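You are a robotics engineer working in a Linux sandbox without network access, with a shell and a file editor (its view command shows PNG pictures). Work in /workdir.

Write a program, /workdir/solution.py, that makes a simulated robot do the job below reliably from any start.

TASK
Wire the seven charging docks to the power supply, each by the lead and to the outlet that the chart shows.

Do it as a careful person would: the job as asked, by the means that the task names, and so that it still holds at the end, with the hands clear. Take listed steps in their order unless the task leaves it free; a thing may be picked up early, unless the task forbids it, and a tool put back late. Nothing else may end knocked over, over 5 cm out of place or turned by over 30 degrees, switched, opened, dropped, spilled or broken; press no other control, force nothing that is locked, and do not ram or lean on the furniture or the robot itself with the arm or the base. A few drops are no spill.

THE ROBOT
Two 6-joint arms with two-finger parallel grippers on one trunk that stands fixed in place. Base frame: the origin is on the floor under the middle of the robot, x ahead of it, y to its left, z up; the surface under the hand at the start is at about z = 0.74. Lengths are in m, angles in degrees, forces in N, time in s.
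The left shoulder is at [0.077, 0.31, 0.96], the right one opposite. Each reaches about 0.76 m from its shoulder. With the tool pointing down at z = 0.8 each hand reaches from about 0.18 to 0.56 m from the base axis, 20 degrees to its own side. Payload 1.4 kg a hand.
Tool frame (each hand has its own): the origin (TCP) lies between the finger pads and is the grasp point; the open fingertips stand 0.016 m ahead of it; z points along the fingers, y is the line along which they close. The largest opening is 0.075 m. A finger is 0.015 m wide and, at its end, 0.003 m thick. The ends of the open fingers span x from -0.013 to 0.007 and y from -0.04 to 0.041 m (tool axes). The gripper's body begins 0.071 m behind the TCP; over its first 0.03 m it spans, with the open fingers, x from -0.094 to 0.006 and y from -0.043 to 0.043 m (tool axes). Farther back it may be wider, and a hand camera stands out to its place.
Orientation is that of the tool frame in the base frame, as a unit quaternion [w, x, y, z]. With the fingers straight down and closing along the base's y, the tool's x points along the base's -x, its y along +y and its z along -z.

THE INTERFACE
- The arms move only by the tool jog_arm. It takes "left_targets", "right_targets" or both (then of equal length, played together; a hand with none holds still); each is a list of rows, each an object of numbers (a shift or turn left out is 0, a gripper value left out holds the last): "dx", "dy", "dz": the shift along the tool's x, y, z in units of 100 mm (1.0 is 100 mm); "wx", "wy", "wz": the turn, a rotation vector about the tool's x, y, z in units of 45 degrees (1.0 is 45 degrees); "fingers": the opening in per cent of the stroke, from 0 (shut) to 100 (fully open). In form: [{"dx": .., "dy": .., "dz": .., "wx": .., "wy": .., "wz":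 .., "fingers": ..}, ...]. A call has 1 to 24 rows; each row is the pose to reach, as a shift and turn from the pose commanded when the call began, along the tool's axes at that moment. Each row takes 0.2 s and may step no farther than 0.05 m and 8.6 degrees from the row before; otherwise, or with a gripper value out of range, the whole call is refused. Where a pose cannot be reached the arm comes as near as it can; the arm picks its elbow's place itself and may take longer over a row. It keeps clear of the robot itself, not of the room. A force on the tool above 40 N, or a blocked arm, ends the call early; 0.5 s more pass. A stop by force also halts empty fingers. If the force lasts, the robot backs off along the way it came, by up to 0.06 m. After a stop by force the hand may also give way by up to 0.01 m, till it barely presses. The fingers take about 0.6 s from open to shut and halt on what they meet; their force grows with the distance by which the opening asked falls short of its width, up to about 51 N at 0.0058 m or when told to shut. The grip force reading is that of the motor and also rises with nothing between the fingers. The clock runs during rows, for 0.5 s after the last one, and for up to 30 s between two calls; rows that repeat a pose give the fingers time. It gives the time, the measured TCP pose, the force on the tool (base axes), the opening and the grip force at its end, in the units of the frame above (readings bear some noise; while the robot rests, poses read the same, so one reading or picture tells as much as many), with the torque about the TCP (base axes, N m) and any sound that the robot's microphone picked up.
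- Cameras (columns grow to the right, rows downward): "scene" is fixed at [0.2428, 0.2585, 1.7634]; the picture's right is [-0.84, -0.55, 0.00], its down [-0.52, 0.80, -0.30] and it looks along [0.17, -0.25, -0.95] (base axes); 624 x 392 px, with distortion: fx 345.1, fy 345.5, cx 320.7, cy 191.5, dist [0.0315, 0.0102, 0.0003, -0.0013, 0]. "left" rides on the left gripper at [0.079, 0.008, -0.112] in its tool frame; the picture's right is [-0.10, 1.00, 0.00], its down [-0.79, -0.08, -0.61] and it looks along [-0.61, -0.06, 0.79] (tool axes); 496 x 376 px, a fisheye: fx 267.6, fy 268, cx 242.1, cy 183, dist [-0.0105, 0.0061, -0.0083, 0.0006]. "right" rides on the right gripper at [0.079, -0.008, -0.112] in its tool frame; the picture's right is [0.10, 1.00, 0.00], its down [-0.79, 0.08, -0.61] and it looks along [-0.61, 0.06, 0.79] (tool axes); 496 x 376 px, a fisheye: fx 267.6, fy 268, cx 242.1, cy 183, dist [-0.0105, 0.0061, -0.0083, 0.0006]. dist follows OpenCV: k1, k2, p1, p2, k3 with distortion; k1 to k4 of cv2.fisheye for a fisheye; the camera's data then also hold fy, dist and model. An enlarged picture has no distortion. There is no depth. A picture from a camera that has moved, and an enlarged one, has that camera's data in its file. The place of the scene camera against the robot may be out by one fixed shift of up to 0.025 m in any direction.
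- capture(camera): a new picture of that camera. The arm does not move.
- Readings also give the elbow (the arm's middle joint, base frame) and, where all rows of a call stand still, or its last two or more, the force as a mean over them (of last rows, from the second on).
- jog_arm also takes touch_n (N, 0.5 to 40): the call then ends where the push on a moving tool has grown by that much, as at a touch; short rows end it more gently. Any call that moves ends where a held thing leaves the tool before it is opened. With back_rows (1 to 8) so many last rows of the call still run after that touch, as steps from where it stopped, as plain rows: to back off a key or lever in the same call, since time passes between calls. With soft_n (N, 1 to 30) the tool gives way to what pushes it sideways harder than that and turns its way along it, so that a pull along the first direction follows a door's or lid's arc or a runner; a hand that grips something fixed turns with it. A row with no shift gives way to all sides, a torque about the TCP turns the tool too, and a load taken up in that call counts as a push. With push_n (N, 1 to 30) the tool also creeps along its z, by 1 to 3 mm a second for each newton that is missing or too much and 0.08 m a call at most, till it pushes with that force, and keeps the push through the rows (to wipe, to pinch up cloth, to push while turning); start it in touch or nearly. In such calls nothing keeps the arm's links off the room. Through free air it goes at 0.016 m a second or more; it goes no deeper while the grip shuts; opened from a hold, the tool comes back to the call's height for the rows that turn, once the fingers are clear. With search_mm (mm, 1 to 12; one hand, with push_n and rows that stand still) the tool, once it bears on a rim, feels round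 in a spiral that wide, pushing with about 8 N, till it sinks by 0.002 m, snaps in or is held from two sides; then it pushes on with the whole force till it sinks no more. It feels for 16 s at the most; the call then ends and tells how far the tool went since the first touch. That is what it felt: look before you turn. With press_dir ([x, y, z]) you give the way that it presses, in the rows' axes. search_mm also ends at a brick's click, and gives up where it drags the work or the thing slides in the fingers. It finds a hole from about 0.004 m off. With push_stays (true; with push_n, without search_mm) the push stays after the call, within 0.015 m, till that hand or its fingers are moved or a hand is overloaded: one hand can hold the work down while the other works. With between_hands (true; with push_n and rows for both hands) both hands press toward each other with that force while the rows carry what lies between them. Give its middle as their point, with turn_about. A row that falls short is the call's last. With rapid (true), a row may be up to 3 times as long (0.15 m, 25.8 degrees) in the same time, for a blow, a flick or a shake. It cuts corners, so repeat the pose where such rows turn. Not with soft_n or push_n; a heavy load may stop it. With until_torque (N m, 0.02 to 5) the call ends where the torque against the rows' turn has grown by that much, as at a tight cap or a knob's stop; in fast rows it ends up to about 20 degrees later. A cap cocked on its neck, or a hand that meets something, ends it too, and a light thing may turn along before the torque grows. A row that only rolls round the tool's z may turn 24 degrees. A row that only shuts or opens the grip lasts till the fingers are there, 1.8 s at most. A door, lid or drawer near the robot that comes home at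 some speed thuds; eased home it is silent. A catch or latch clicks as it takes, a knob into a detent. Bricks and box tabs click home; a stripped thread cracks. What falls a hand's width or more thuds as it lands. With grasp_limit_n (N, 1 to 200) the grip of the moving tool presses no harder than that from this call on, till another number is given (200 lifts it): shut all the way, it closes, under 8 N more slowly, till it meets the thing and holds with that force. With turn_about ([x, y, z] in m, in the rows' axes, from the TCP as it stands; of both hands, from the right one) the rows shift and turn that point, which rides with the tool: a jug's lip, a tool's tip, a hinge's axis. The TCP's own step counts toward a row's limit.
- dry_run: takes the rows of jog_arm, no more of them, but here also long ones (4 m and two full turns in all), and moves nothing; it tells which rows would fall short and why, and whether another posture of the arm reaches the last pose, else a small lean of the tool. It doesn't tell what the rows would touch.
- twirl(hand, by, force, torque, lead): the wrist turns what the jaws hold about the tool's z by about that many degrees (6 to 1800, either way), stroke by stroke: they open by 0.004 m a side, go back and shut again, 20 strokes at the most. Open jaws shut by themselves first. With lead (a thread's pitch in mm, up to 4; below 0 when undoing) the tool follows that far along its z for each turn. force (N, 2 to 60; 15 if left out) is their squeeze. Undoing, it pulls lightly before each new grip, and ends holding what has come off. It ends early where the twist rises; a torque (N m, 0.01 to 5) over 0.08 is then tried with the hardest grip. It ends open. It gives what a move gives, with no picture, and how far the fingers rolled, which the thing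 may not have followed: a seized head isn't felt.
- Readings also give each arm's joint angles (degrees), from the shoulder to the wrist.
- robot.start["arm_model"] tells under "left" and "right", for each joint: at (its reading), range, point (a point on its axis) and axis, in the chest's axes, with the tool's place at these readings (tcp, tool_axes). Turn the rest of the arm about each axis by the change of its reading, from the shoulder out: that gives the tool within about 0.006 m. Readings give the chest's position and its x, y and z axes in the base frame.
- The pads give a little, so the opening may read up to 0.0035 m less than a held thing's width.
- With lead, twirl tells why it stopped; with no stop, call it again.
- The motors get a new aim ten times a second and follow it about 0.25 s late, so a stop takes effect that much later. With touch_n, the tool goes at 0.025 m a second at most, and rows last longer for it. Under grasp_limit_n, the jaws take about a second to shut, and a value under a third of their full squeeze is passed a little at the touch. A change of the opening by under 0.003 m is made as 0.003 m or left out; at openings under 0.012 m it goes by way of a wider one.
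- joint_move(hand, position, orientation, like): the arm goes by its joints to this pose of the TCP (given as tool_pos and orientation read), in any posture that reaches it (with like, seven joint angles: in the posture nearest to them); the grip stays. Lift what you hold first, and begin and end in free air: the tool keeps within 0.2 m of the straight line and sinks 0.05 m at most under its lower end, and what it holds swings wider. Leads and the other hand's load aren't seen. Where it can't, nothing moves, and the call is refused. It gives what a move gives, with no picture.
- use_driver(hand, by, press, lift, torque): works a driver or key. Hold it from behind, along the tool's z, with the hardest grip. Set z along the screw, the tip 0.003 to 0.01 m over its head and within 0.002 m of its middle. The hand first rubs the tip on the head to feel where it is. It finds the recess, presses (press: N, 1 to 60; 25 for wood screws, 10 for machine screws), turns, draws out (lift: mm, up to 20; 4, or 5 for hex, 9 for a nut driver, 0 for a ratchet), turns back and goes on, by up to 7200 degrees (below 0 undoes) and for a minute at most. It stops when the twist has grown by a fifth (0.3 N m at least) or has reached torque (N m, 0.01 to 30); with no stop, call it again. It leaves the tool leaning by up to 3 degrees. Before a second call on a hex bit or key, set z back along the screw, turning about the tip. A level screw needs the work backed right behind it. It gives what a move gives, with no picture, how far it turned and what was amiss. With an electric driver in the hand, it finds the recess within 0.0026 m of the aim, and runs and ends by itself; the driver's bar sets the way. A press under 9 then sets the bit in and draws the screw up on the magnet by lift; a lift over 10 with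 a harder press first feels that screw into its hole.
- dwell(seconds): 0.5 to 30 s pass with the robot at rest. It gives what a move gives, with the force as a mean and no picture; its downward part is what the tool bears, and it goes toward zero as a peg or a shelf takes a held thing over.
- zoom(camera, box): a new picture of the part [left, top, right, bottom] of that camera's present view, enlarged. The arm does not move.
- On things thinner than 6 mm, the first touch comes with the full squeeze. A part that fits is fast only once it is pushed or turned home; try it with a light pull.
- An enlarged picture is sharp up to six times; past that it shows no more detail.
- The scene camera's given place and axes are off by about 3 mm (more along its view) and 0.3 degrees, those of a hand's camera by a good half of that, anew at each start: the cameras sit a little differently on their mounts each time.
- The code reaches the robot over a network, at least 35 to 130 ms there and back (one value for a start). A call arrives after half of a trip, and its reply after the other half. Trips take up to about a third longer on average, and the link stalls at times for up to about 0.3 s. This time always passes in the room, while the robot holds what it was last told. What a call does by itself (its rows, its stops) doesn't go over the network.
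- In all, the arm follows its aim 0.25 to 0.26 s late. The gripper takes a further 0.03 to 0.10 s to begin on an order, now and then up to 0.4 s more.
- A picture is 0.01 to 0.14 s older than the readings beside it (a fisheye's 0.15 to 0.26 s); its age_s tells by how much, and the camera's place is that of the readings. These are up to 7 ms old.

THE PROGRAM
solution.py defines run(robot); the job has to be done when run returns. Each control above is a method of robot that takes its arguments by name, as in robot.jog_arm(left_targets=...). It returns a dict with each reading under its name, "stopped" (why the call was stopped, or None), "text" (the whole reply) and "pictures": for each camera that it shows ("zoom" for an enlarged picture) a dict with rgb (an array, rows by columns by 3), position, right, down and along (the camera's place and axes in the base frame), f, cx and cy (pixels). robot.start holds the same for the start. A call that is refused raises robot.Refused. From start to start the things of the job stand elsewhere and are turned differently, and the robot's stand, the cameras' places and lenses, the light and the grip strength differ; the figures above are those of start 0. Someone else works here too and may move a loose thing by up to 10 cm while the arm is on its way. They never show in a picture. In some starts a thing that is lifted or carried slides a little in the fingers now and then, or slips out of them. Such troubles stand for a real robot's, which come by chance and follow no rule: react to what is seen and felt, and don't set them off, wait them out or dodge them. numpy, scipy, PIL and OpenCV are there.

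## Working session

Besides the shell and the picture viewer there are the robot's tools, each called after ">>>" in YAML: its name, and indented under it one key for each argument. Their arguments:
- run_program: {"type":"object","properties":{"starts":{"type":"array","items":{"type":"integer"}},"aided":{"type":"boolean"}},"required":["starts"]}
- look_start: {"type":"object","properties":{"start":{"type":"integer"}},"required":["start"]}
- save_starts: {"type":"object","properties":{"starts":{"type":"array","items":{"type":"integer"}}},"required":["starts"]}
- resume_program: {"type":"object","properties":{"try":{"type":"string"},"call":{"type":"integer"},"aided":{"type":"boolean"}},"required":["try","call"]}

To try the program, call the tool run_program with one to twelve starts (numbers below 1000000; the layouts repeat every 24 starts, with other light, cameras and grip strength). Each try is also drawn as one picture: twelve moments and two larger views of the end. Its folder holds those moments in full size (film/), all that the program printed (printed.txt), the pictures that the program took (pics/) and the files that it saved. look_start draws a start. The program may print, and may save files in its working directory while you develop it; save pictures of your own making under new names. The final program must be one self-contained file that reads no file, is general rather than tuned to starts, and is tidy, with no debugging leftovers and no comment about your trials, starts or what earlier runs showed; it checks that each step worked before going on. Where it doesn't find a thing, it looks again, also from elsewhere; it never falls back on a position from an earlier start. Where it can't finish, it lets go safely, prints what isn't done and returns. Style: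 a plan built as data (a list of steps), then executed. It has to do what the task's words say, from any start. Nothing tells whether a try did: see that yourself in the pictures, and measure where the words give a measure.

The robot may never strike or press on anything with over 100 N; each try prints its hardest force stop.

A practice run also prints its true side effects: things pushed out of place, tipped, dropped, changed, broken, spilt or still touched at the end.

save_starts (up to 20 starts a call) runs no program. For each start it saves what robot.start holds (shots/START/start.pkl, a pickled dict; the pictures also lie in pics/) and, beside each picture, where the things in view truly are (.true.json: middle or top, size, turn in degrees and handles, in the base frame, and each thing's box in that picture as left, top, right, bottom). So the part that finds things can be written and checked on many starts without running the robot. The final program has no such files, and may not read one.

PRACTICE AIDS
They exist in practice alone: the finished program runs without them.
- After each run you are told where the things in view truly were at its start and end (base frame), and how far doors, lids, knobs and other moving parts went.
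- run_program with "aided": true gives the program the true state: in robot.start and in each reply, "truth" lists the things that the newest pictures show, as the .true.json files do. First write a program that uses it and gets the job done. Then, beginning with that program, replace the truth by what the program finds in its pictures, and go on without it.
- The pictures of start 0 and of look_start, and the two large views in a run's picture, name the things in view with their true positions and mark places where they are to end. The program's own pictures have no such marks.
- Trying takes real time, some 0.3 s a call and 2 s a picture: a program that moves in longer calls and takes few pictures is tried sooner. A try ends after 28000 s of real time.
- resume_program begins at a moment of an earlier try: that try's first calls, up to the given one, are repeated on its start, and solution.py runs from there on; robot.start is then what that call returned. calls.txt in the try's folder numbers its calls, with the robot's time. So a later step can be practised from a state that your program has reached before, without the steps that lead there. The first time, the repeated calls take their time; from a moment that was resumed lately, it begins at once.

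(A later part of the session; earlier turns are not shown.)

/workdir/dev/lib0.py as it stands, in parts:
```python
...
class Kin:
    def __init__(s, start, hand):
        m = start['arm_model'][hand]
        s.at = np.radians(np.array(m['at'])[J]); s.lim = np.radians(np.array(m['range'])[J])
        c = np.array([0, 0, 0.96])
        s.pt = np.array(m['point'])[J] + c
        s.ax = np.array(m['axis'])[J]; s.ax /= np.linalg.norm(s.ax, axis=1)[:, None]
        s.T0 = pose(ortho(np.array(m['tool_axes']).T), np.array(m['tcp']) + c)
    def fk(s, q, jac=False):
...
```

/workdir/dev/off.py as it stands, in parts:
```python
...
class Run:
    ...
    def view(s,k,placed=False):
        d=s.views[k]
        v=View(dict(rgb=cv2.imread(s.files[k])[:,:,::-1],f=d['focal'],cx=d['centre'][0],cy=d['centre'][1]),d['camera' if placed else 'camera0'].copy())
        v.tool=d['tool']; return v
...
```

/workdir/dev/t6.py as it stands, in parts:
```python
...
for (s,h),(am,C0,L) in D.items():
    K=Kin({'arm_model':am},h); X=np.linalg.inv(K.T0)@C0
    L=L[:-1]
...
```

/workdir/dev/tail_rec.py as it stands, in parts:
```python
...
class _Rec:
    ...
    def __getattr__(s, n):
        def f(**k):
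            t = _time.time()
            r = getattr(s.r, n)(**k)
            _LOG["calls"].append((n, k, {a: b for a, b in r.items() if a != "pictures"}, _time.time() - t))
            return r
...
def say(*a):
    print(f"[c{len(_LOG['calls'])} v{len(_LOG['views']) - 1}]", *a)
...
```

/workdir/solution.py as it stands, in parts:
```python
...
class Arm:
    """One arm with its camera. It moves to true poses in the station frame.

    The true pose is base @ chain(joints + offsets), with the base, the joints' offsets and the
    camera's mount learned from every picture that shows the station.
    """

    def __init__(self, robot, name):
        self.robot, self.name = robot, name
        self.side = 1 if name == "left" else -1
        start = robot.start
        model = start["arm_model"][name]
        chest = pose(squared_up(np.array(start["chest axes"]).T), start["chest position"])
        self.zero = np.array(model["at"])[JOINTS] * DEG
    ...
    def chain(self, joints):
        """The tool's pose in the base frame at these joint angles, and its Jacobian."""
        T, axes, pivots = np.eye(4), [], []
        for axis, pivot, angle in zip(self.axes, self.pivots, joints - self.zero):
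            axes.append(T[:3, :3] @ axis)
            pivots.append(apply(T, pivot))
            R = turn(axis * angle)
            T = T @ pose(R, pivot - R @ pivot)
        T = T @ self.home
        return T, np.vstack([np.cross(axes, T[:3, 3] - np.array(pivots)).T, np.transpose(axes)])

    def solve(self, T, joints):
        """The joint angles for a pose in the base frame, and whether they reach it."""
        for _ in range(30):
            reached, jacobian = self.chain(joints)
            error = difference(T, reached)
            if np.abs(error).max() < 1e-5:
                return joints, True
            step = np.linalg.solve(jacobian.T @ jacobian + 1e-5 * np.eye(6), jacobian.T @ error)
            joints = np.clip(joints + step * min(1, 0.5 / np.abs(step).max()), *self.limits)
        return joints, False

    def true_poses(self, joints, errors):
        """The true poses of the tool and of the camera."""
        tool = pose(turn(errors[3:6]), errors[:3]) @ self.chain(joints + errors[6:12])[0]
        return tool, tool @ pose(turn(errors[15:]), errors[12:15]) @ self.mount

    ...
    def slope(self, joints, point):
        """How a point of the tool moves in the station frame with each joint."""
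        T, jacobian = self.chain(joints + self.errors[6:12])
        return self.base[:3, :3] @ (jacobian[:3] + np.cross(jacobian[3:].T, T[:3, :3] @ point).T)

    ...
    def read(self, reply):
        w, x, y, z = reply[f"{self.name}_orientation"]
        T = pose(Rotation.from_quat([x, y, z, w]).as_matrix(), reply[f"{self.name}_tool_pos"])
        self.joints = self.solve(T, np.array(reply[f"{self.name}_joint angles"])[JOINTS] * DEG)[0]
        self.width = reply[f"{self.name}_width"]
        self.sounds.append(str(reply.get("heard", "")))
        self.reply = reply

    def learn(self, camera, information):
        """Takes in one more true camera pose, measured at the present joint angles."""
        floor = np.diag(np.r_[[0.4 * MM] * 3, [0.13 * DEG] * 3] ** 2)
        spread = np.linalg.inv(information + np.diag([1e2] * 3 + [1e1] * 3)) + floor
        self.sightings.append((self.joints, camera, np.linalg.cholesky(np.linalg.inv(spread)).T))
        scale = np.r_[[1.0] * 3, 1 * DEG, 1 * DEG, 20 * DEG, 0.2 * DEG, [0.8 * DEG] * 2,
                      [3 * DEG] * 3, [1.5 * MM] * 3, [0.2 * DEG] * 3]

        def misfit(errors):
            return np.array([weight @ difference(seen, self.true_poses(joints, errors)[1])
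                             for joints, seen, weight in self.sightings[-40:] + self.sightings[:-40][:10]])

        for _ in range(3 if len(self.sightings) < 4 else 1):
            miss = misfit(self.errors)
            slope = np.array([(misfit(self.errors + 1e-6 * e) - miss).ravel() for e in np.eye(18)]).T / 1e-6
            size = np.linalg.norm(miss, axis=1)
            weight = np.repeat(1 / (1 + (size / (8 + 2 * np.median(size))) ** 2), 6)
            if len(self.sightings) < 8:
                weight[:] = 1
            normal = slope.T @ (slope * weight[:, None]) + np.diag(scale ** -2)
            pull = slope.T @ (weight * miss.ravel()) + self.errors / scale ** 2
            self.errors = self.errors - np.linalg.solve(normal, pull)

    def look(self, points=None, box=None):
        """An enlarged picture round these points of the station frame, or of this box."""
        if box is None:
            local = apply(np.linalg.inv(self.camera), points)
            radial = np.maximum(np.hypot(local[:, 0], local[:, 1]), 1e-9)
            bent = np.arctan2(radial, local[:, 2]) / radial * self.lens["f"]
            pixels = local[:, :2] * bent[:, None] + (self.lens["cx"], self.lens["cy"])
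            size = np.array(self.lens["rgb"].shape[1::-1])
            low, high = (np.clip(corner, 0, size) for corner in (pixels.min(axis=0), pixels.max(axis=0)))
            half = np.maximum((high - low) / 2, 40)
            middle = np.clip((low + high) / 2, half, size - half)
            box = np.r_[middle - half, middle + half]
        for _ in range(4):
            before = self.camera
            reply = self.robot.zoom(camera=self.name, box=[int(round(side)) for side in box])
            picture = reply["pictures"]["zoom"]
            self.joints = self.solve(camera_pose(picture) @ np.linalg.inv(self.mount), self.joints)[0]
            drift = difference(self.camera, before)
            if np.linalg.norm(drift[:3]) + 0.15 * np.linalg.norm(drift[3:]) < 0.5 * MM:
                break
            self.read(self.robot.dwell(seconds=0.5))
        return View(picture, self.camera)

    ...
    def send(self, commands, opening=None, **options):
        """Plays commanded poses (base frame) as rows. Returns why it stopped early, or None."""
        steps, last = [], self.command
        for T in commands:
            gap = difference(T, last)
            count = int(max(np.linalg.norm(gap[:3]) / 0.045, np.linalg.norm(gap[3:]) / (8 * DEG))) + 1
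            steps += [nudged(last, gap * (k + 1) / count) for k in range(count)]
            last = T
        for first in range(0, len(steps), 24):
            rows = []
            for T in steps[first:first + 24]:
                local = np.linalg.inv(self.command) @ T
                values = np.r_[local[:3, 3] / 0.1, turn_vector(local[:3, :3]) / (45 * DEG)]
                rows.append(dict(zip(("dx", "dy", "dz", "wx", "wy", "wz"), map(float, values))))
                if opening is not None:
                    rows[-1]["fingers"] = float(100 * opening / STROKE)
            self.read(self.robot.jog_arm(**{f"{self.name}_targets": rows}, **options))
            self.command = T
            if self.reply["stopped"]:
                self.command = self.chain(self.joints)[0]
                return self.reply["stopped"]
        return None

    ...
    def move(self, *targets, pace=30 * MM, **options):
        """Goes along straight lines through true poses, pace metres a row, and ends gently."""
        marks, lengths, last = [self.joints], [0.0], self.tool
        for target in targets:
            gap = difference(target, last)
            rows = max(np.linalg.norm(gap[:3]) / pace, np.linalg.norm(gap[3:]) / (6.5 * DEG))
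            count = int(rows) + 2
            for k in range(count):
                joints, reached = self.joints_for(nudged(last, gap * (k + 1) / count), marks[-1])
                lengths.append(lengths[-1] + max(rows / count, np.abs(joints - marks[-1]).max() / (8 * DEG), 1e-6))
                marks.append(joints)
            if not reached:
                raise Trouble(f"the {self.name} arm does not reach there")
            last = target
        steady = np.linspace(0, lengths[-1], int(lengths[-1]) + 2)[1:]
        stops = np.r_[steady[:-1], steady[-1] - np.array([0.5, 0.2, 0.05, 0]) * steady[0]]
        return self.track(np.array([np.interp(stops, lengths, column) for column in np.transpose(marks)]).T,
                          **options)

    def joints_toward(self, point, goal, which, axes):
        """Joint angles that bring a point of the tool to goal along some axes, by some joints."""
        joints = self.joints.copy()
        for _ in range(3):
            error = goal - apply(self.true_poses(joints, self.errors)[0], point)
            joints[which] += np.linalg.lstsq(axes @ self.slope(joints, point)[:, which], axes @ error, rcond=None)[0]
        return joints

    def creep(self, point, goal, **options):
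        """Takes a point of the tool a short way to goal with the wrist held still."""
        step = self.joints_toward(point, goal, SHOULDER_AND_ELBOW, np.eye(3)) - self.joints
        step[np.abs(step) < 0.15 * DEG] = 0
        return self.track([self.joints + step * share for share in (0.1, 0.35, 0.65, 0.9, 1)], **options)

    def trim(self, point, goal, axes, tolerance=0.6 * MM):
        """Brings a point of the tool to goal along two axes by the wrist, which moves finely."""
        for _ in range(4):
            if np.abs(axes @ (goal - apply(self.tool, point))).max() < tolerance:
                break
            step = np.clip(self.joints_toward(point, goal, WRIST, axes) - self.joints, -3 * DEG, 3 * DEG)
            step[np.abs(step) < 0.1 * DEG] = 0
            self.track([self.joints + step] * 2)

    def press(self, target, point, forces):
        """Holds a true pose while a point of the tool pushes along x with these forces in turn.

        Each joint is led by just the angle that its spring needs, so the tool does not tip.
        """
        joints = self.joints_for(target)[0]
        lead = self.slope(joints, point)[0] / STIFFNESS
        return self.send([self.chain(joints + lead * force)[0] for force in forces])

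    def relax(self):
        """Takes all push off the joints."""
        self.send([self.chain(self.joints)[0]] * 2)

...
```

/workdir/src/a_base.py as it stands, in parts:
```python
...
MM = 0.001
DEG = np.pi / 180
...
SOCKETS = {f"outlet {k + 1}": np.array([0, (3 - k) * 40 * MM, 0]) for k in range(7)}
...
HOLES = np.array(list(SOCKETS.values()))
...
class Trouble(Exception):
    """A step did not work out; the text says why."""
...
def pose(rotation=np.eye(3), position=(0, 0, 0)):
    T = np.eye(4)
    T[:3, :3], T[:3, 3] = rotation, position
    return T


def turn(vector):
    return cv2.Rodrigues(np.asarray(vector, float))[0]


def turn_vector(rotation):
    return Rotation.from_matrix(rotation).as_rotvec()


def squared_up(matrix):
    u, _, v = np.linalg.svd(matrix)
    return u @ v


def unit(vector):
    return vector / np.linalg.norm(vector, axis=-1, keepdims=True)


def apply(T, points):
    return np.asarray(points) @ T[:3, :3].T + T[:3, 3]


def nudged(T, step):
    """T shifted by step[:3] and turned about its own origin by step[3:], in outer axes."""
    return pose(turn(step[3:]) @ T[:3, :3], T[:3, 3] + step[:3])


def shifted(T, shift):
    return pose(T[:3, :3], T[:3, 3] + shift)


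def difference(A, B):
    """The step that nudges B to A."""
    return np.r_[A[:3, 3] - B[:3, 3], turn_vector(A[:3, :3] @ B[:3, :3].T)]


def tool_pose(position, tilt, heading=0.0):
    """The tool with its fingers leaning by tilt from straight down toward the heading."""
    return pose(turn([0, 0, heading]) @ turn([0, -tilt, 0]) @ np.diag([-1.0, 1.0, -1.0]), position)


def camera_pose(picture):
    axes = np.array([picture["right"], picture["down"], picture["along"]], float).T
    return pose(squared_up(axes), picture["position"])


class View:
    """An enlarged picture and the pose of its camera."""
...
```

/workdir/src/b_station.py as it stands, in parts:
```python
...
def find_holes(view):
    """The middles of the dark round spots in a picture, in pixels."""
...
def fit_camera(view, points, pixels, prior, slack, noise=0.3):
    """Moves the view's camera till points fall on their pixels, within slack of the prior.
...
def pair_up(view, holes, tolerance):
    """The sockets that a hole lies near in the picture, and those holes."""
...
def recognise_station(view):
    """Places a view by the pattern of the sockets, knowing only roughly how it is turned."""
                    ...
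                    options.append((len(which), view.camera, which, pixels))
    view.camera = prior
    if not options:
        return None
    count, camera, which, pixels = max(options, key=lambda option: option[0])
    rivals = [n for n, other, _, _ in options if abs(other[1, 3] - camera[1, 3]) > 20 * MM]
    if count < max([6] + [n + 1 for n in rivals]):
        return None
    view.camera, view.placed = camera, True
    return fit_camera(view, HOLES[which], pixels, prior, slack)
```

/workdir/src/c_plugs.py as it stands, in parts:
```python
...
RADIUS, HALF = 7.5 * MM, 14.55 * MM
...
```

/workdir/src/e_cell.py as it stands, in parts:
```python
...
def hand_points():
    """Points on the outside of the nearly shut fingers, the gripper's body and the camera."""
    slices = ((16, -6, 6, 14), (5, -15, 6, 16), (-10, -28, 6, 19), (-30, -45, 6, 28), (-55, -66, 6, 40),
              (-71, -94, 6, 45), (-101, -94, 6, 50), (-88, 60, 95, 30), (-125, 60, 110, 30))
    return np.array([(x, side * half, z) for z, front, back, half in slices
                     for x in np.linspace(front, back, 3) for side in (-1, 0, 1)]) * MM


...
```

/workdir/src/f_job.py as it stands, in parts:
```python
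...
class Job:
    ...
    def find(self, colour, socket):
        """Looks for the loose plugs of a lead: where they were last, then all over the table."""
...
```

View /workdir/v/a.png

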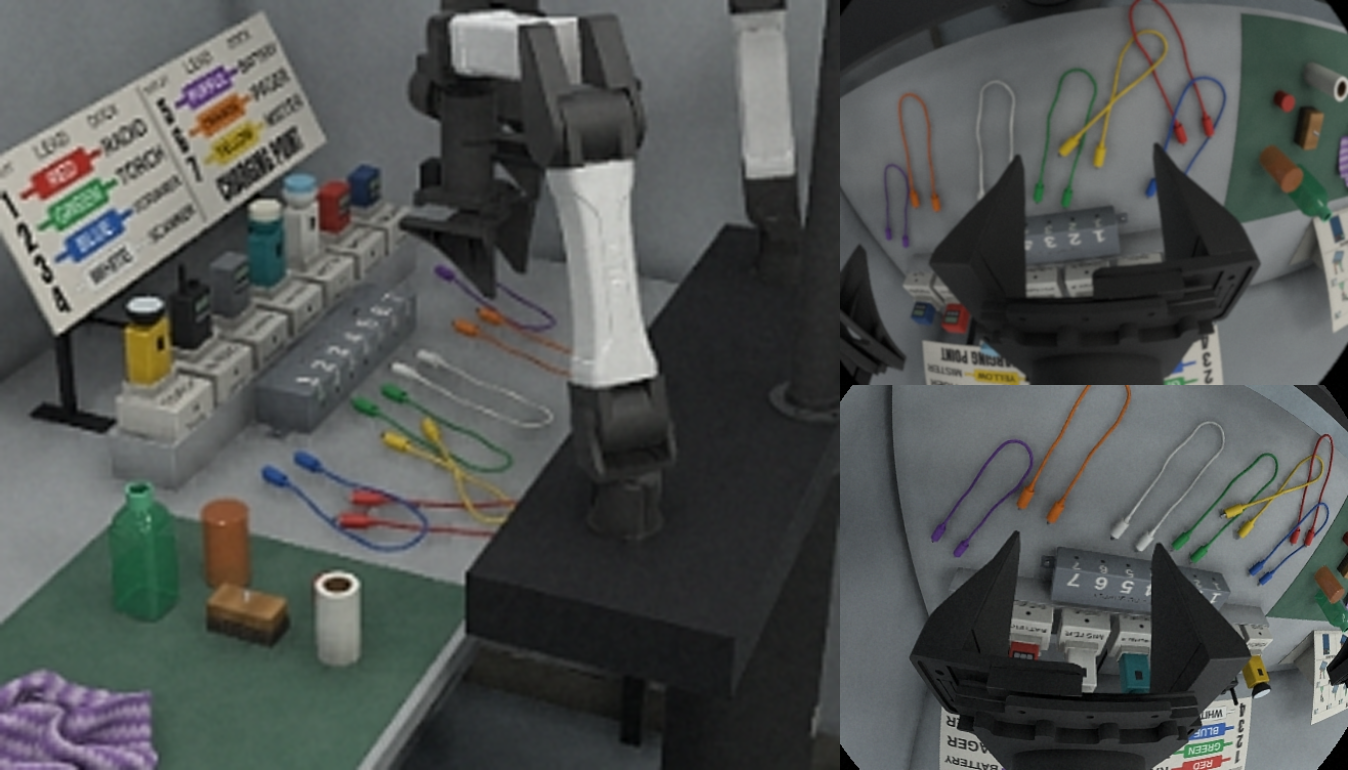

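```bash
cd /workdir; grep -h "near\|poke\|push\|shortfall" runs/012_start16/printed.txt | cut -c1-150 | head -90; python3 - <<'E'
import pickle,collections,re
c=collections.Counter()
for r in ('012_start0','012_start16','012_start21','012_start6'):
    L=pickle.load(open(f'/workdir/runs/{r}/log.pkl','rb'))
    for n,k,rep,t in L['calls']:
        if n=='jog_arm':
            for l in rep['text'].split('\n'):
                if not re.match(r'(left|right)_|time_s|chest',l): c[re.sub(r'[\d.]+','#',l)[:170]]+=1
            c['STOP '+re.sub(r'[\d.]+','#',str(rep['stopped']))]+=1
for k,v in c.most_common(): print(v,k)
print(rep.keys())
E
```

```text
[c187 v25] near [-2.93  0.19 -0.19]
[c188 v25] poke [ 3.44 -0.01 -0.5 ]
[c189 v25]   push (3, 4) [5.12 1.13 0.17]  
[c190 v25]   push (7, 10, 12, 12) [12.59  3.11  1.8 ]  
[c191 v25]   push (15, 18, 20, 20) [20.29  4.6   3.14] snap 
[c202 v26] shortfall outlet 1 (3.0 -1.8 1.0 h0.0 p0.7) 1.0
[c266 v32] near [-6.55  1.41  0.23]
[c267 v32] poke [ 3.66 -0.99 -0.18]
[c268 v32]   push (3, 4) [ 5.97 -0.88  1.32]  
[c269 v32]   push (7, 10, 12, 12) [10.71 -0.15  0.91]  
[c270 v32]   push (15, 18, 20, 20) [16.03  0.26  0.76] snap stopped in row 4 (right hand): the arm was blocked; the commanded pose is now the measured
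[c281 v33] shortfall outlet 2 (3.0 2.4 0.7 h-0.1 p0.1) 1.0
[c329 v39] near [-5.72 -0.5   0.32]
[c330 v39] poke [ 2.03 -0.16 -3.31]
[c331 v39]   push (3, 4) [ 4.82 -0.08 -0.14]  
[c332 v39]   push (7, 10, 12, 12) [ 9.8  -0.16  1.22]  
[c333 v39]   push (15, 18, 20, 20) [13.94  0.07  0.9 ] snap stopped in row 4 (right hand): the arm was blocked; the commanded pose is now the measured
[c344 v40] shortfall outlet 4 (1.9 2.2 0.7 h-0.4 p0.2) 1.0
[c410 v46] near [-5.82 -0.27 -0.13]
[c411 v46] poke [4.4  0.04 1.3 ]
[c412 v46]   push (3, 4) [6.05 0.18 1.73]  
[c413 v46]   push (7, 10, 12, 12) [11.78 -0.27  1.08]  
[c414 v46]   push (15, 18, 20, 20) [15.76 -0.13  0.98] snap stopped in row 4 (right hand): the arm was blocked; the commanded pose is now the measured
[c425 v47] shortfall outlet 3 (2.4 2.6 0.6 h-0.1 p-0.2) 1.0
[c488 v53] near [-3.83 -0.39  0.19]
[c489 v53] poke [ 3.48 -0.29 -0.75]
[c490 v53]   push (3, 4) [ 5.33 -0.36 -0.03]  
[c491 v53]   push (7, 10, 12, 12) [10.   -0.69  1.13]  
[c492 v53]   push (15, 18, 20, 20) [14.92 -0.2   0.99] snap stopped in row 4 (right hand): the arm was blocked; the commanded pose is now the measured
[c503 v54] shortfall outlet 5 (2.1 2.2 0.5 h-0.1 p0.4) 1.0
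[c571 v60] near [-5.99  0.31  0.54]
[c572 v60] poke [ 3.13 -0.73 -1.14]
[c573 v60]   push (3, 4) [ 5.44 -0.02  0.43]  
[c574 v60]   push (7, 10, 12, 12) [ 5.64 -0.12  0.13]  stopped in row 4 (right hand): the arm was blocked; the commanded pose is now the measured one
[c589 v61] near [-4.46  0.25  0.46]
[c590 v61] poke [ 4.19 -0.22  1.04]
[c591 v61]   push (3, 4) [5.07 0.37 0.28]  
[c592 v61]   push (7, 10, 12, 12) [9.43 0.01 1.91]  
[c593 v61]   push (15, 18, 20, 20) [14.34 -0.04  0.99] snap stopped in row 4 (right hand): the arm was blocked; the commanded pose is now the measured
[c604 v62] shortfall outlet 6 (2.1 2.1 0.5 h0.0 p0.0) 1.0
[c663 v68] near [-1.04  0.38  0.56]
[c664 v68] poke [ 1.4  -1.13 -2.66]
[c665 v68]   push (3, 4) [4.52 0.01 0.33]  
[c666 v68]   push (7, 10, 12, 12) [11.   -0.14  1.49]  
[c667 v68]   push (15, 18, 20, 20) [10.27  0.05  1.01]  stopped in row 4 (right hand): the arm was blocked; the commanded pose is now the measured one
[c668 v68]   push (12, 18, 23, 25, 25) [14.26  0.34  0.94] snap stopped in row 9 (right hand): the arm was blocked; the commanded pose is now the meas
[c679 v69] shortfall outlet 7 (2.6 2.2 0.4 h-1.0 p-0.2) 1.0
[c841 v84] near [-7.59 -0.41  0.59]
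[c842 v84] poke [4.52 0.44 2.19]
[c843 v84]   push (3, 4) [5.31 0.08 2.71]  
[c844 v84]   push (7, 10, 12, 12) [7.26 2.7  1.03]  stopped in row 4 (right hand): the arm was blocked; the commanded pose is now the measured one
[c860 v85] near [-3.13 -0.71  0.49]
[c861 v85] poke [3.75 3.51 0.17]
[c862 v85]   push (3, 4) [5.4  2.52 4.36]  
[c863 v85]   push (7, 10, 12, 12) [7.81 2.73 5.56]  
[c876 v86] near [-5.53  0.29 -0.09]
[c877 v86] poke [3.94 1.71 1.28]
[c878 v86]   push (3, 4) [5.6  0.92 3.81]  
[c879 v86]   push (7, 10, 12, 12) [8.34 1.24 4.88]  
[c894 v87] near [-1.81  0.21  0.07]
[c895 v87] poke [ 4.1  -0.55  0.76]
[c896 v87]   push (3, 4) [ 6.48 -0.05  1.59]  
[c897 v87]   push (7, 10, 12, 12) [11.77  0.63  3.2 ]  
[c898 v87]   push (15, 18, 20, 20) [15.08  0.8   2.3 ] snap stopped in row 4 (right hand): the arm was blocked; the commanded pose is now the measured
[c909 v88] shortfall pager dock (4.2 -0.0 0.7 h-0.1 p0.8) 1.0
[c1197 v111] near [-6.03  4.34 -0.57]
[c1198 v111] poke [4.1  8.57 5.46]
[c1199 v111]   push (3, 4) [ 4.87  9.71 12.16]  
[c1200 v111]   push (7, 10, 12, 12) [ 7.51  8.93 13.73]  
[c1219 v112] near [-4.67  5.54  2.77]
[c1220 v112] poke [ 3.71 10.5   5.95]
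[c1221 v112]   push (3, 4) [ 4.44 10.54 10.2 ]  
[c1222 v112]   push (7, 10, 12, 12) [ 6.96  9.94 11.55]  
[c1241 v113] near [1.92 4.32 1.5 ]
[c1242 v113] poke [3.42 6.83 1.34]
[c1243 v113]   push (3, 4) [16.71 13.57 25.43]  
[c1244 v113]   push (7, 10, 12, 12) [52.23 11.77 55.49]  
[c1245 v113]   push (15, 18, 20, 20) [117.75   2.32 140.86]  
[c1246 v113]   push (12, 18, 23, 25, 25) [132.72  -6.08 165.76]  
[c1247 v113]   push (12, 18, 24, 30, 30) [145.77 -14.65 196.  ]  
[c1258 v114] shortfall scrubber dock (0.0 0.0 0.0 h0.0 p0.0) 0.0
[c1747 v166] near [-5.81  0.33  0.18]
[c1748 v166] poke [ 5.27 -0.53  0.25]
[c1749 v166]   push (3, 4) [6.44 0.03 1.58]  
[c1750 v166]   push (7, 10, 12, 12) [10.77  1.84  2.21]  
[c1751 v166]   push (15, 18, 20, 20) [19.62  3.14  3.29] snap 
[c1757 v167] shortfall radio dock (3.8 -2.5 1.0 h-0.6 p-0.1) 1.0
1842 STOP None
1427 stops so far: #
1367 right joints allow a turn about the tool's z of: [#, -#]
528 left joints allow a turn about the tool's z of: [#, -#]
242 stops so far: #, the hardest at # N
44 stopped in row # (right hand): the arm was blocked; the commanded pose is now the measured one
44 STOP stopped in row # (right hand): the arm was blocked; the commanded pose is now the measured one
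35 heard: snap
9 stopped in row # (left hand): the arm was blocked; the commanded pose is now the measured one
9 STOP stopped in row # (left hand): the arm was blocked; the commanded pose is now the measured one
6 right joints allow a turn about the tool's z of: [#, #]
4 right hand out of reach, approached as far as the arm can: row # (row #: the arm would meet the robot's body; short by # m and # degrees)
3 stopped in row # (left hand): the arm was blocked (hand on something outside); the commanded pose is now the measured one
3 STOP stopped in row # (left hand): the arm was blocked (hand on something outside); the commanded pose is now the measured one
3 left hand out of reach, approached as far as the arm can: row # (row #: the arm can't take that pose from this posture; short by # m and # degrees)
2 stopped in row # (right hand): the arm was blocked (hand on something outside); the commanded pose is now the measured one
2 STOP stopped in row # (right hand): the arm was blocked (hand on something outside); the commanded pose is now the measured one
2 right hand out of reach, approached as far as the arm can: row # (row #: joint # at its end (# is at the shoulder); short by # m and # degrees)
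1 stopped in row # (right hand): the held thing left the tool; the commanded pose is now the measured one
1 STOP stopped in row # (right hand): the held thing left the tool; the commanded pose is now the measured one
1 right hand out of reach, approached as far as the arm can: row # (row #: the arm can't take that pose from this posture; short by # m and # degrees)
1 heard: pop
dict_keys(['stopped', 'text', 'time_s', 'left_tool_pos', 'left_orientation', 'left_wrist_force', 'left_mean force', 'left_wrist_torque', 'left_width', 'left_finger_force', 'left_joint angles', 'left_elbow', 'right_tool_pos', 'right_orientation', 'right_wrist_force', 'right_mean force', 'right_wrist_torque', 'right_width', 'right_finger_force', 'right_joint angles', 'right_elbow', "right joints allow a turn about the tool's z of", 'chest position', 'chest axes', 'stops so far'])
```

```bash
cd /workdir; cp -r src src_old12; cat dev/t17.py; cat > src/d_arm.py <<'E'
# ----------------------------------------------------------------------------------- the arms

JOINTS = [0, 1, 3, 4, 5, 6]  # the readings hold a third joint that does not exist
STIFFNESS = np.array([80, 80, 80, 10, 10, 10])  # of the joints, in N m per radian
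SHOULDER_AND_ELBOW, WRIST = [0, 1, 2], [3, 4]
STROKE = 75 * MM
STAND = (0.17, 0.9)  # front and top of the robot's own stand, with a margin, in the base frame


def hand_points():
    """Points on the outside of the nearly shut fingers, the gripper's body and the camera."""
    slices = np.array(((16, -6, 6, 14), (5, -15, 6, 16), (-10, -28, 6, 19), (-30, -45, 6, 28),
                       (-55, -66, 6, 40), (-71, -94, 6, 45), (-101, -94, 6, 50)))
    slices = np.vstack([slices, (slices[1:] + slices[:-1]) / 2, (-88, 60, 95, 30), (-125, 60, 110, 30)])
    return np.array([(x, side * half, z) for z, front, back, half in slices
                     for x in np.linspace(front, back, 4) for side in np.linspace(-1, 1, 5)]) * MM


HAND = hand_points()


class Arm:
    """One arm with its camera. It moves to true poses in the station frame.

    The true pose is base @ chain(joints + offsets), with the base, the joints' offsets and the
    camera's mount learned from every picture that shows the station.
    """

    def __init__(self, robot, name):
        self.robot, self.name = robot, name
        self.side = 1 if name == "left" else -1
        start = robot.start
        model = start["arm_model"][name]
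        chest = pose(squared_up(np.array(start["chest axes"]).T), start["chest position"])
        self.zero = np.array(model["at"])[JOINTS] * DEG
        self.limits = np.array(model["range"])[JOINTS].T * DEG
        self.pivots = apply(chest, np.array(model["point"])[JOINTS])
        self.axes = unit(np.array(model["axis"])[JOINTS] @ chest[:3, :3].T)
        self.home = chest @ pose(squared_up(np.array(model["tool_axes"]).T), model["tcp"])
        self.errors = np.zeros(18)
        self.sightings = []
        self.friction = np.array([0.42, 1.15, 1.0, 0.92, 0.62, 0.55]) * DEG
        self.bias = np.zeros(6)  # how far the command leads a joint in the middle of its friction
        self.strain = 0.0  # how far a load has bent the wrist in the last move
        self.command = None  # the commanded pose, where it is known
        self.partner = self
        self.sounds = ""
        self.read(start)
        self.lens = start["pictures"][name]
        self.mount = np.linalg.inv(self.chain(self.joints)[0]) @ camera_pose(self.lens)

    # Kinematics.

    def chain(self, joints):
        """The tool's pose in the base frame at these joint angles, and its Jacobian."""
        T, axes, pivots = np.eye(4), [], []
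        for axis, pivot, angle in zip(self.axes, self.pivots, joints - self.zero):
            axes.append(T[:3, :3] @ axis)
            pivots.append(apply(T, pivot))
            R = turn(axis * angle)
            T = T @ pose(R, pivot - R @ pivot)
        T = T @ self.home
        return T, np.vstack([np.cross(axes, T[:3, 3] - np.array(pivots)).T, np.transpose(axes)])

    def solve(self, T, joints):
        """The joint angles for a pose in the base frame, and whether they reach it."""
        for _ in range(30):
            reached, jacobian = self.chain(joints)
            error = difference(T, reached)
            if np.abs(error).max() < 1e-5:
                return joints, True
            step = np.linalg.solve(jacobian.T @ jacobian + 1e-5 * np.eye(6), jacobian.T @ error)
            joints = np.clip(joints + step * min(1, 0.5 / np.abs(step).max()), *self.limits)
        return joints, False

    def true_poses(self, joints, errors):
        """The true poses of the tool and of the camera."""
        tool = pose(turn(errors[3:6]), errors[:3]) @ self.chain(joints + errors[6:12])[0]
        return tool, tool @ pose(turn(errors[15:]), errors[12:15]) @ self.mount

    @property
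    def base(self):
        return pose(turn(self.errors[3:6]), self.errors[:3])

    @property
    def tool(self):
        return self.true_poses(self.joints, self.errors)[0]

    @property
    def camera(self):
        return self.true_poses(self.joints, self.errors)[1]

    def joints_for(self, T, near=None):
        offsets = self.errors[6:12]
        near = self.joints if near is None else near
        joints, reached = self.solve(np.linalg.inv(self.base) @ T, near + offsets)
        return joints - offsets, reached

    def slope(self, joints, point):
        """How a point of the tool moves in the station frame with each joint."""
        T, jacobian = self.chain(joints + self.errors[6:12])
        return self.base[:3, :3] @ (jacobian[:3] + np.cross(jacobian[3:].T, T[:3, :3] @ point).T)

    def reaches(self, T):
        """Whether a true pose leaves room to the joints' limits and to the robot itself."""
        joints, reached = self.joints_for(T, np.array([0, 35, 100, 25, 90, 0]) * DEG)
        low, high = self.limits + np.array([[3, 72, 26, 3, 3, 3], [-3, -3, -14, -2, -3, -3]]) * DEG
        x, _, z = apply(self.chain(joints)[0], HAND).T
        return bool(reached and np.all((low < joints) & (joints < high)) and np.all((x > STAND[0]) | (z > STAND[1])))

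    # Readings and calibration.

    def read(self, reply):
        w, x, y, z = reply[f"{self.name}_orientation"]
        T = pose(Rotation.from_quat([x, y, z, w]).as_matrix(), reply[f"{self.name}_tool_pos"])
        self.angles = reply[f"{self.name}_joint angles"]
        self.joints = self.solve(T, np.array(self.angles)[JOINTS] * DEG)[0]
        self.width = reply[f"{self.name}_width"]
        self.sounds += str(reply.get("heard", ""))

    def learn(self, camera, information):
        """Takes in one more true camera pose, measured at the present joint angles."""
        floor = np.diag(np.r_[[0.4 * MM] * 3, [0.13 * DEG] * 3] ** 2)
        spread = np.linalg.inv(information + np.diag([1e2] * 3 + [1e1] * 3)) + floor
        self.sightings.append((self.joints, camera, np.linalg.cholesky(np.linalg.inv(spread)).T))
        scale = np.r_[[1.0] * 3, 1 * DEG, 1 * DEG, 20 * DEG, 0.2 * DEG, [0.8 * DEG] * 2,
                      [3 * DEG] * 3, [1.5 * MM] * 3, [0.2 * DEG] * 3]

        def misfit(errors):
            return np.array([weight @ difference(seen, self.true_poses(joints, errors)[1])
                             for joints, seen, weight in self.sightings])

        for _ in range(3 if len(self.sightings) < 4 else 1):
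            miss = misfit(self.errors)
            slope = np.array([(misfit(self.errors + 1e-6 * e) - miss).ravel() for e in np.eye(18)]).T / 1e-6
            size = np.linalg.norm(miss, axis=1)
            weight = np.repeat(1 / (1 + (size / (8 + 2 * np.median(size))) ** 2), 6)
            if len(self.sightings) < 8:
                weight[:] = 1
            normal = slope.T @ (slope * weight[:, None]) + np.diag(scale ** -2)
            pull = slope.T @ (weight * miss.ravel()) + self.errors / scale ** 2
            self.errors = self.errors - np.linalg.solve(normal, pull)

    def look(self, points=None, box=None):
        """An enlarged picture round these points of the station frame, or of this box."""
        if box is None:
            local = apply(np.linalg.inv(self.camera), points)
            radial = np.maximum(np.hypot(local[:, 0], local[:, 1]), 1e-9)
            bent = np.arctan2(radial, local[:, 2]) / radial * self.lens["f"]
            pixels = local[:, :2] * bent[:, None] + (self.lens["cx"], self.lens["cy"])
            size = np.array(self.lens["rgb"].shape[1::-1])
            low, high = (np.clip(corner, 0, size) for corner in (pixels.min(axis=0), pixels.max(axis=0)))
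            half = np.maximum((high - low) / 2, 40)
            middle = np.clip((low + high) / 2, half, size - half)
            box = np.r_[middle - half, middle + half]
        picture = self.robot.zoom(camera=self.name, box=[int(round(side)) for side in box])["pictures"]["zoom"]
        return View(picture, self.camera @ self.lens_turn(picture))

    # Motion.

    def settle(self):
        """Commands the pose that the arm is in. Returns whether the robot took that."""
        self.command = self.chain(self.joints)[0]
        x, y, z, w = Rotation.from_matrix(self.command[:3, :3]).as_quat().tolist()
        try:
            self.read(self.robot.joint_move(hand=self.name, position=self.command[:3, 3].tolist(),
                                            orientation=[w, x, y, z], like=list(self.angles)))
        except self.robot.Refused as refusal:
            say("settle refused", refusal)
            return False
        return True

    def jog(self, rows):
        """Plays rows. Returns whether they ran to the end; a stop resets both arms' commands."""
        reply = self.robot.jog_arm(**{f"{self.name}_targets": rows})
        self.read(reply)
        if reply["stopped"] or "out of reach" in reply["text"]:
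            say("  stop:", reply["stopped"] or reply["text"][reply["text"].find("out of reach"):][:150])
            self.command = self.partner.command = None
            self.partner.read(reply)
            return False
        return True

    def send(self, commands, opening=None):
        """Plays commanded poses (base frame). Returns whether they ran to the end."""
        known = self.command is not None or self.settle()
        steps, last = [], self.command
        for T in commands:
            gap = difference(T, last)
            count = int(max(np.linalg.norm(gap[:3]) / 0.045, np.linalg.norm(gap[3:]) / (8 * DEG))) + 1
            steps += [nudged(last, gap * (k + 1) / count) for k in range(count)]
            last = T
        for first in range(0, len(steps), 24):
            rows = []
            for T in steps[first:first + 24]:
                local = np.linalg.inv(self.command) @ T
                values = np.r_[local[:3, 3] / 0.1, turn_vector(local[:3, :3]) / (45 * DEG)]
                rows.append(dict(zip(("dx", "dy", "dz", "wx", "wy", "wz"), values.tolist())))
                if opening is not None:
                    rows[-1]["fingers"] = 100 * opening / STROKE
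            self.command = T
            if not self.jog(rows):
                return False
        if not known:
            self.command = None
        return True

    def track(self, path, free=True, opening=None):
        """Follows a path of joint angles, leading each joint by the lag that its friction causes."""
        commands, last, way = [], self.joints, np.zeros(6)
        for joints in path:
            moving = np.abs(joints - last) > 0.04 * DEG
            way = np.where(moving, np.sign(joints - last), way)
            last = np.where(moving, joints, last)
            commands.append(self.chain(np.clip(joints + self.bias + way * self.friction, *self.limits))[0])
        if not self.send(commands, opening):
            return False
        short = (path[-1] - self.joints) * np.abs(way)
        self.strain = np.abs(self.bias + short)[WRIST].max()
        if free:
            self.bias = np.clip(self.bias + 0.6 * np.clip(short, -1.5 * DEG, 1.5 * DEG), -4 * DEG, 4 * DEG)
            self.friction = np.clip(self.friction + 0.1 * way * np.clip(short, -0.4 * DEG, 0.25 * DEG),
                                    0.2 * DEG, 1.6 * DEG)
        return True

    def move(self, *targets, pace=30 * MM, **options):
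        """Goes along straight lines through true poses, pace metres a row, and ends gently."""
        marks, lengths, last = [self.joints], [0.0], self.tool
        for target in targets:
            gap = difference(target, last)
            rows = max(np.linalg.norm(gap[:3]) / pace, np.linalg.norm(gap[3:]) / (6.5 * DEG))
            count = int(rows) + 2
            for k in range(count):
                joints, reached = self.joints_for(nudged(last, gap * (k + 1) / count), marks[-1])
                lengths.append(lengths[-1] + max(rows / count, np.abs(joints - marks[-1]).max() / (8 * DEG), 1e-6))
                marks.append(joints)
            last = target
        if not reached:
            raise Trouble(f"the {self.name} arm does not reach there")
        steady = np.linspace(0, lengths[-1], int(lengths[-1]) + 2)[1:]
        stops = np.r_[steady[:-1], steady[-1] - np.array([0.5, 0.2, 0.05, 0]) * steady[0]]
        path = np.array([np.interp(stops, lengths, column) for column in np.transpose(marks)]).T
        if not self.track(path, **options):
            raise Trouble(f"the {self.name} arm was stopped on its way")

    def joints_toward(self, point, goal, which, axes):
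        """Joint angles that bring a point of the tool to goal along some axes, by some joints."""
        joints = self.joints.copy()
        for _ in range(3):
            error = goal - apply(self.true_poses(joints, self.errors)[0], point)
            joints[which] += np.linalg.lstsq(axes @ self.slope(joints, point)[:, which], axes @ error, rcond=None)[0]
        return joints

    def creep(self, point, goal, free=True):
        """Takes a point of the tool a short way to goal with the wrist held still."""
        step = self.joints_toward(point, goal, SHOULDER_AND_ELBOW, np.eye(3)) - self.joints
        step[np.abs(step) < 0.06 * DEG] = 0
        self.track([self.joints + step * share for share in (0.1, 0.35, 0.65, 0.9, 1)], free)

    def trim(self, point, goal, axes, tolerance=0.6 * MM):
        """Brings a point of the tool to goal along two axes by the wrist, which moves finely."""
        for _ in range(5):
            if np.abs(axes @ (goal - apply(self.tool, point))).max() < tolerance:
                break
            step = np.clip(self.joints_toward(point, goal, WRIST, axes) - self.joints, -3 * DEG, 3 * DEG)
            step[np.abs(step) < 0.1 * DEG] = 0
            self.track([self.joints + step] * 2)

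    def press(self, target, point, forces):
        """Holds a true pose while a point of the tool pushes along x with these forces in turn.

        Each joint is led by just the angle that its spring needs, so the tool does not tip.
        """
        joints = self.joints_for(target)[0]
        lead = self.slope(joints, point)[0] / STIFFNESS
        self.send([self.chain(joints + self.bias + lead * force)[0] for force in forces])

    def relax(self):
        """Takes all push off the joints."""
        self.bias = np.clip(self.bias, -0.3 * DEG, 0.3 * DEG)
        if self.command is None:
            self.send([self.chain(self.joints)[0]])
        else:
            self.send([self.chain(self.joints)[0]] * 2)

    def grip(self, opening):
        self.jog([{"fingers": 100 * opening / STROKE}] * 2)


E
python3 - <<'E'
import pickle,json,glob
r='/workdir/runs/012_start16'
fs=sorted(glob.glob(r+'/pics/*zoom.json'))[:3]
for f in fs: print(open(f).read()[:600])
L=pickle.load(open(r+'/log.pkl','rb'))
z=[c for c in L['calls'] if c[0]=='zoom'][0]
print(z[1],z[2])
E
```

```text
exec(open('/workdir/dev/off.py').read())
r=Run("012_start21")
seat={"outlet 1":"red","outlet 2":"green","outlet 3":"blue","outlet 4":"white","outlet 5":"purple","outlet 6":"orange","outlet 7":"yellow"}
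ims=[]
for k,d in enumerate(r.views):
    if k<43 or 'survey' not in d['tag']: continue
    v=r.view(k); out=[]
    for s,c in seat.items():
        p,a=fit_plug(v,c,seated(s),np.r_[6*MM,4*MM,0.3*MM,1e-6,2*DEG,2*DEG],6*MM)
        out.append('%s %5.1f %5.1f (%.1f)'%(c[0],*((p[:2,3]-seated(s)[:2,3])*1000),a) if a>0.4 else c[0]+' '*18)
    print(k,d['n'],d['hand'][0],' | '.join(out))
{"position": [0.2416, 0.0885, 0.9886], "right": [0.0881, 0.9951, 0.0458], "down": [0.4572, -0.0812, 0.8856], "along": [0.885, -0.0571, -0.4621], "f": 332.6, "cx": 241.4, "cy": 275.4, "age_s": 0.241}
{"position": [0.2418, 0.0886, 0.9884], "right": [0.0878, 0.9951, 0.0461], "down": [0.456, -0.0812, 0.8863], "along": [0.8856, -0.0568, -0.4608], "f": 332.6, "cx": 241.4, "cy": 275.4, "age_s": 0.228}
{"position": [0.2682, -0.0819, 0.9256], "right": [0.3676, 0.93, 0.0056], "down": [0.2392, -0.1004, 0.9658], "along": [0.8987, -0.3537, -0.2593], "f": 332.6, "cx": 241.4, "cy": 275.4, "age_s": 0.252}
{'camera': 'left', 'box': [95, 20, 395, 320]} {'stopped': None, 'text': '1.24 times; it has an f, cx and cy of its own', '1.24 times; it has an f, cx and cy of its own': ''}
```

```bash
cd /workdir; python3 - <<'E'
s=open('src/d_arm.py').read()
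s=s.replace('''        return View(picture, self.camera @ self.lens_turn(picture))
''','''        self.joints = self.solve(camera_pose(picture) @ np.linalg.inv(self.mount), self.joints)[0]
        return View(picture, self.camera)
''')
s=s.replace('''        if self.command is None:
            self.send([self.chain(self.joints)[0]])
        else:
            self.send([self.chain(self.joints)[0]] * 2)
''','''        if self.command is not None or not self.settle():
            self.send([self.chain(self.joints)[0]] * 2)
''')
open('src/d_arm.py','w').write(s)
E
cat > src/e_cell.py <<'E'
# ------------------------------------------------------------------- getting to know the place

TILT = 30 * DEG
UP = np.array([0, 0, 1.0])
WIDE = (95, 20, 395, 320)  # a part of the hand camera's picture round the fingers
# The supply, the docks on their riser and the devices in them: front, half width, top.
BLOCKS = np.array([(0, 152, 20), (70, 325, 40), (75, 305, 70), (108, 300, 160)]) * MM


def box_round(middle, reach):
    return np.asarray(middle) + np.array(list(np.ndindex(2, 2, 2))) * 2 * np.asarray(reach) - reach


def clearance(tool, plugged=()):
    """How far the hand stays from the station and the plugs in these sockets; below 0 if it hits."""
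    x, y, z = apply(tool, HAND).T[:, :, None]
    gaps = [np.maximum.reduce([BLOCKS[:, 0] - x, np.abs(y) - BLOCKS[:, 1], z - BLOCKS[:, 2]]).min()]
    for socket in plugged:
        face, side, level = SOCKETS[socket]
        gaps.append(np.maximum(face - 2 * HALF - x, np.hypot(y - side, z - level) - RADIUS).min())
    return min(gaps)


def take_bearings(arm, view):
    """Places a view by the sockets it shows and teaches the arm. Returns whether that worked."""
    prior = view.camera
    if len(arm.sightings) < 5:
        result = recognise_station(view)
    else:
        holes, result = find_holes(view), None
        slack = np.r_[[2 * MM] * 3, [0.6 * DEG] * 3]
        for tolerance in (0.025, 0.008, 0.003):
            which, pixels = pair_up(view, holes, tolerance * view.focal)
            result = fit_camera(view, HOLES[which], pixels, prior, slack) if len(which) >= 2 else None
    if result is None:
        view.camera = prior
        return False
    if len(arm.sightings) == 0:
        arm.errors[:3] = view.camera[:3, 3] - prior[:3, 3]
    arm.learn(view.camera, result[1])
    return True


def park(arm):
    """Lifts a hand out of the other one's way, beside its own shoulder."""
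    rest = arm.base @ tool_pose([0.30, arm.side * 0.36, 1.0], 0)
    if np.linalg.norm(arm.tool[:3, 3] - rest[:3, 3]) > 30 * MM:
        lifted = shifted(arm.tool, UP * max(0, rest[2, 3] - 0.1 - arm.tool[2, 3]))
        arm.move(lifted, rest, pace=45 * MM)


def calibrate(arm):
    """Finds the station and looks at it from several postures to learn the arm's errors."""
    for x, y, z in ((0.36, 0.08, 0.92), (0.36, -0.03, 0.92), (0.33, 0.2, 0.92), (0.3, 0.08, 0.95)):
        arm.move(arm.base @ tool_pose([x, arm.side * y, z], 25 * DEG), pace=45 * MM)
        if take_bearings(arm, arm.look(box=WIDE)):
            break
    else:
        raise Trouble(f"the {arm.name} hand does not find the power supply")
    for x, y, z, tilt, heading in ((-90, 0, 110, 35, -15), (-70, 60, 80, 20, 10), (-80, 150, 90, 35, -15),
                                   (-90, 200, 130, 20, -35), (-130, 120, 150, 10, 0), (-70, 90, 90, 35, 0),
                                   (-60, 20, 80, 30, 0)):
        target = tool_pose(np.array([x, arm.side * y, z]) * MM, tilt * DEG, arm.side * heading * DEG)
        if arm.reaches(target):
            arm.move(target, pace=40 * MM)
            take_bearings(arm, arm.look(box=WIDE))
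    if len(arm.sightings) < 5:
        raise Trouble(f"the {arm.name} hand sees too little of the station")


E
sed -i '/view.placed = False/d; /self.placed = False/d; /view.vote = votes.max()/d' src/a_base.py src/b_station.py
sed -i 's/view.camera, view.placed = camera, True/view.camera = camera/' src/b_station.py; grep -n "placed\|vote" src/*.py | grep -v f_job
```

```text
src/b_station.py:42:    count, votes = len(steps), 0
src/b_station.py:46:        vote = (radial / (size + 1e-6)) ** 6 * size / (size + 0.04)
src/b_station.py:48:        votes = votes + cv2.warpAffine(vote.astype(np.float32), shift, (count, count)) / 48
src/b_station.py:49:    votes[np.hypot(steps, steps[:, None]) > reach] = 0
src/b_station.py:50:    row, column = np.unravel_index(votes.argmax(), votes.shape)
src/b_station.py:51:    if votes.max() < 0.3:
src/b_station.py:53:    top = np.maximum(votes[row - 4:row + 5, column - 4:column + 5] - 0.8 * votes.max(), 0)
```

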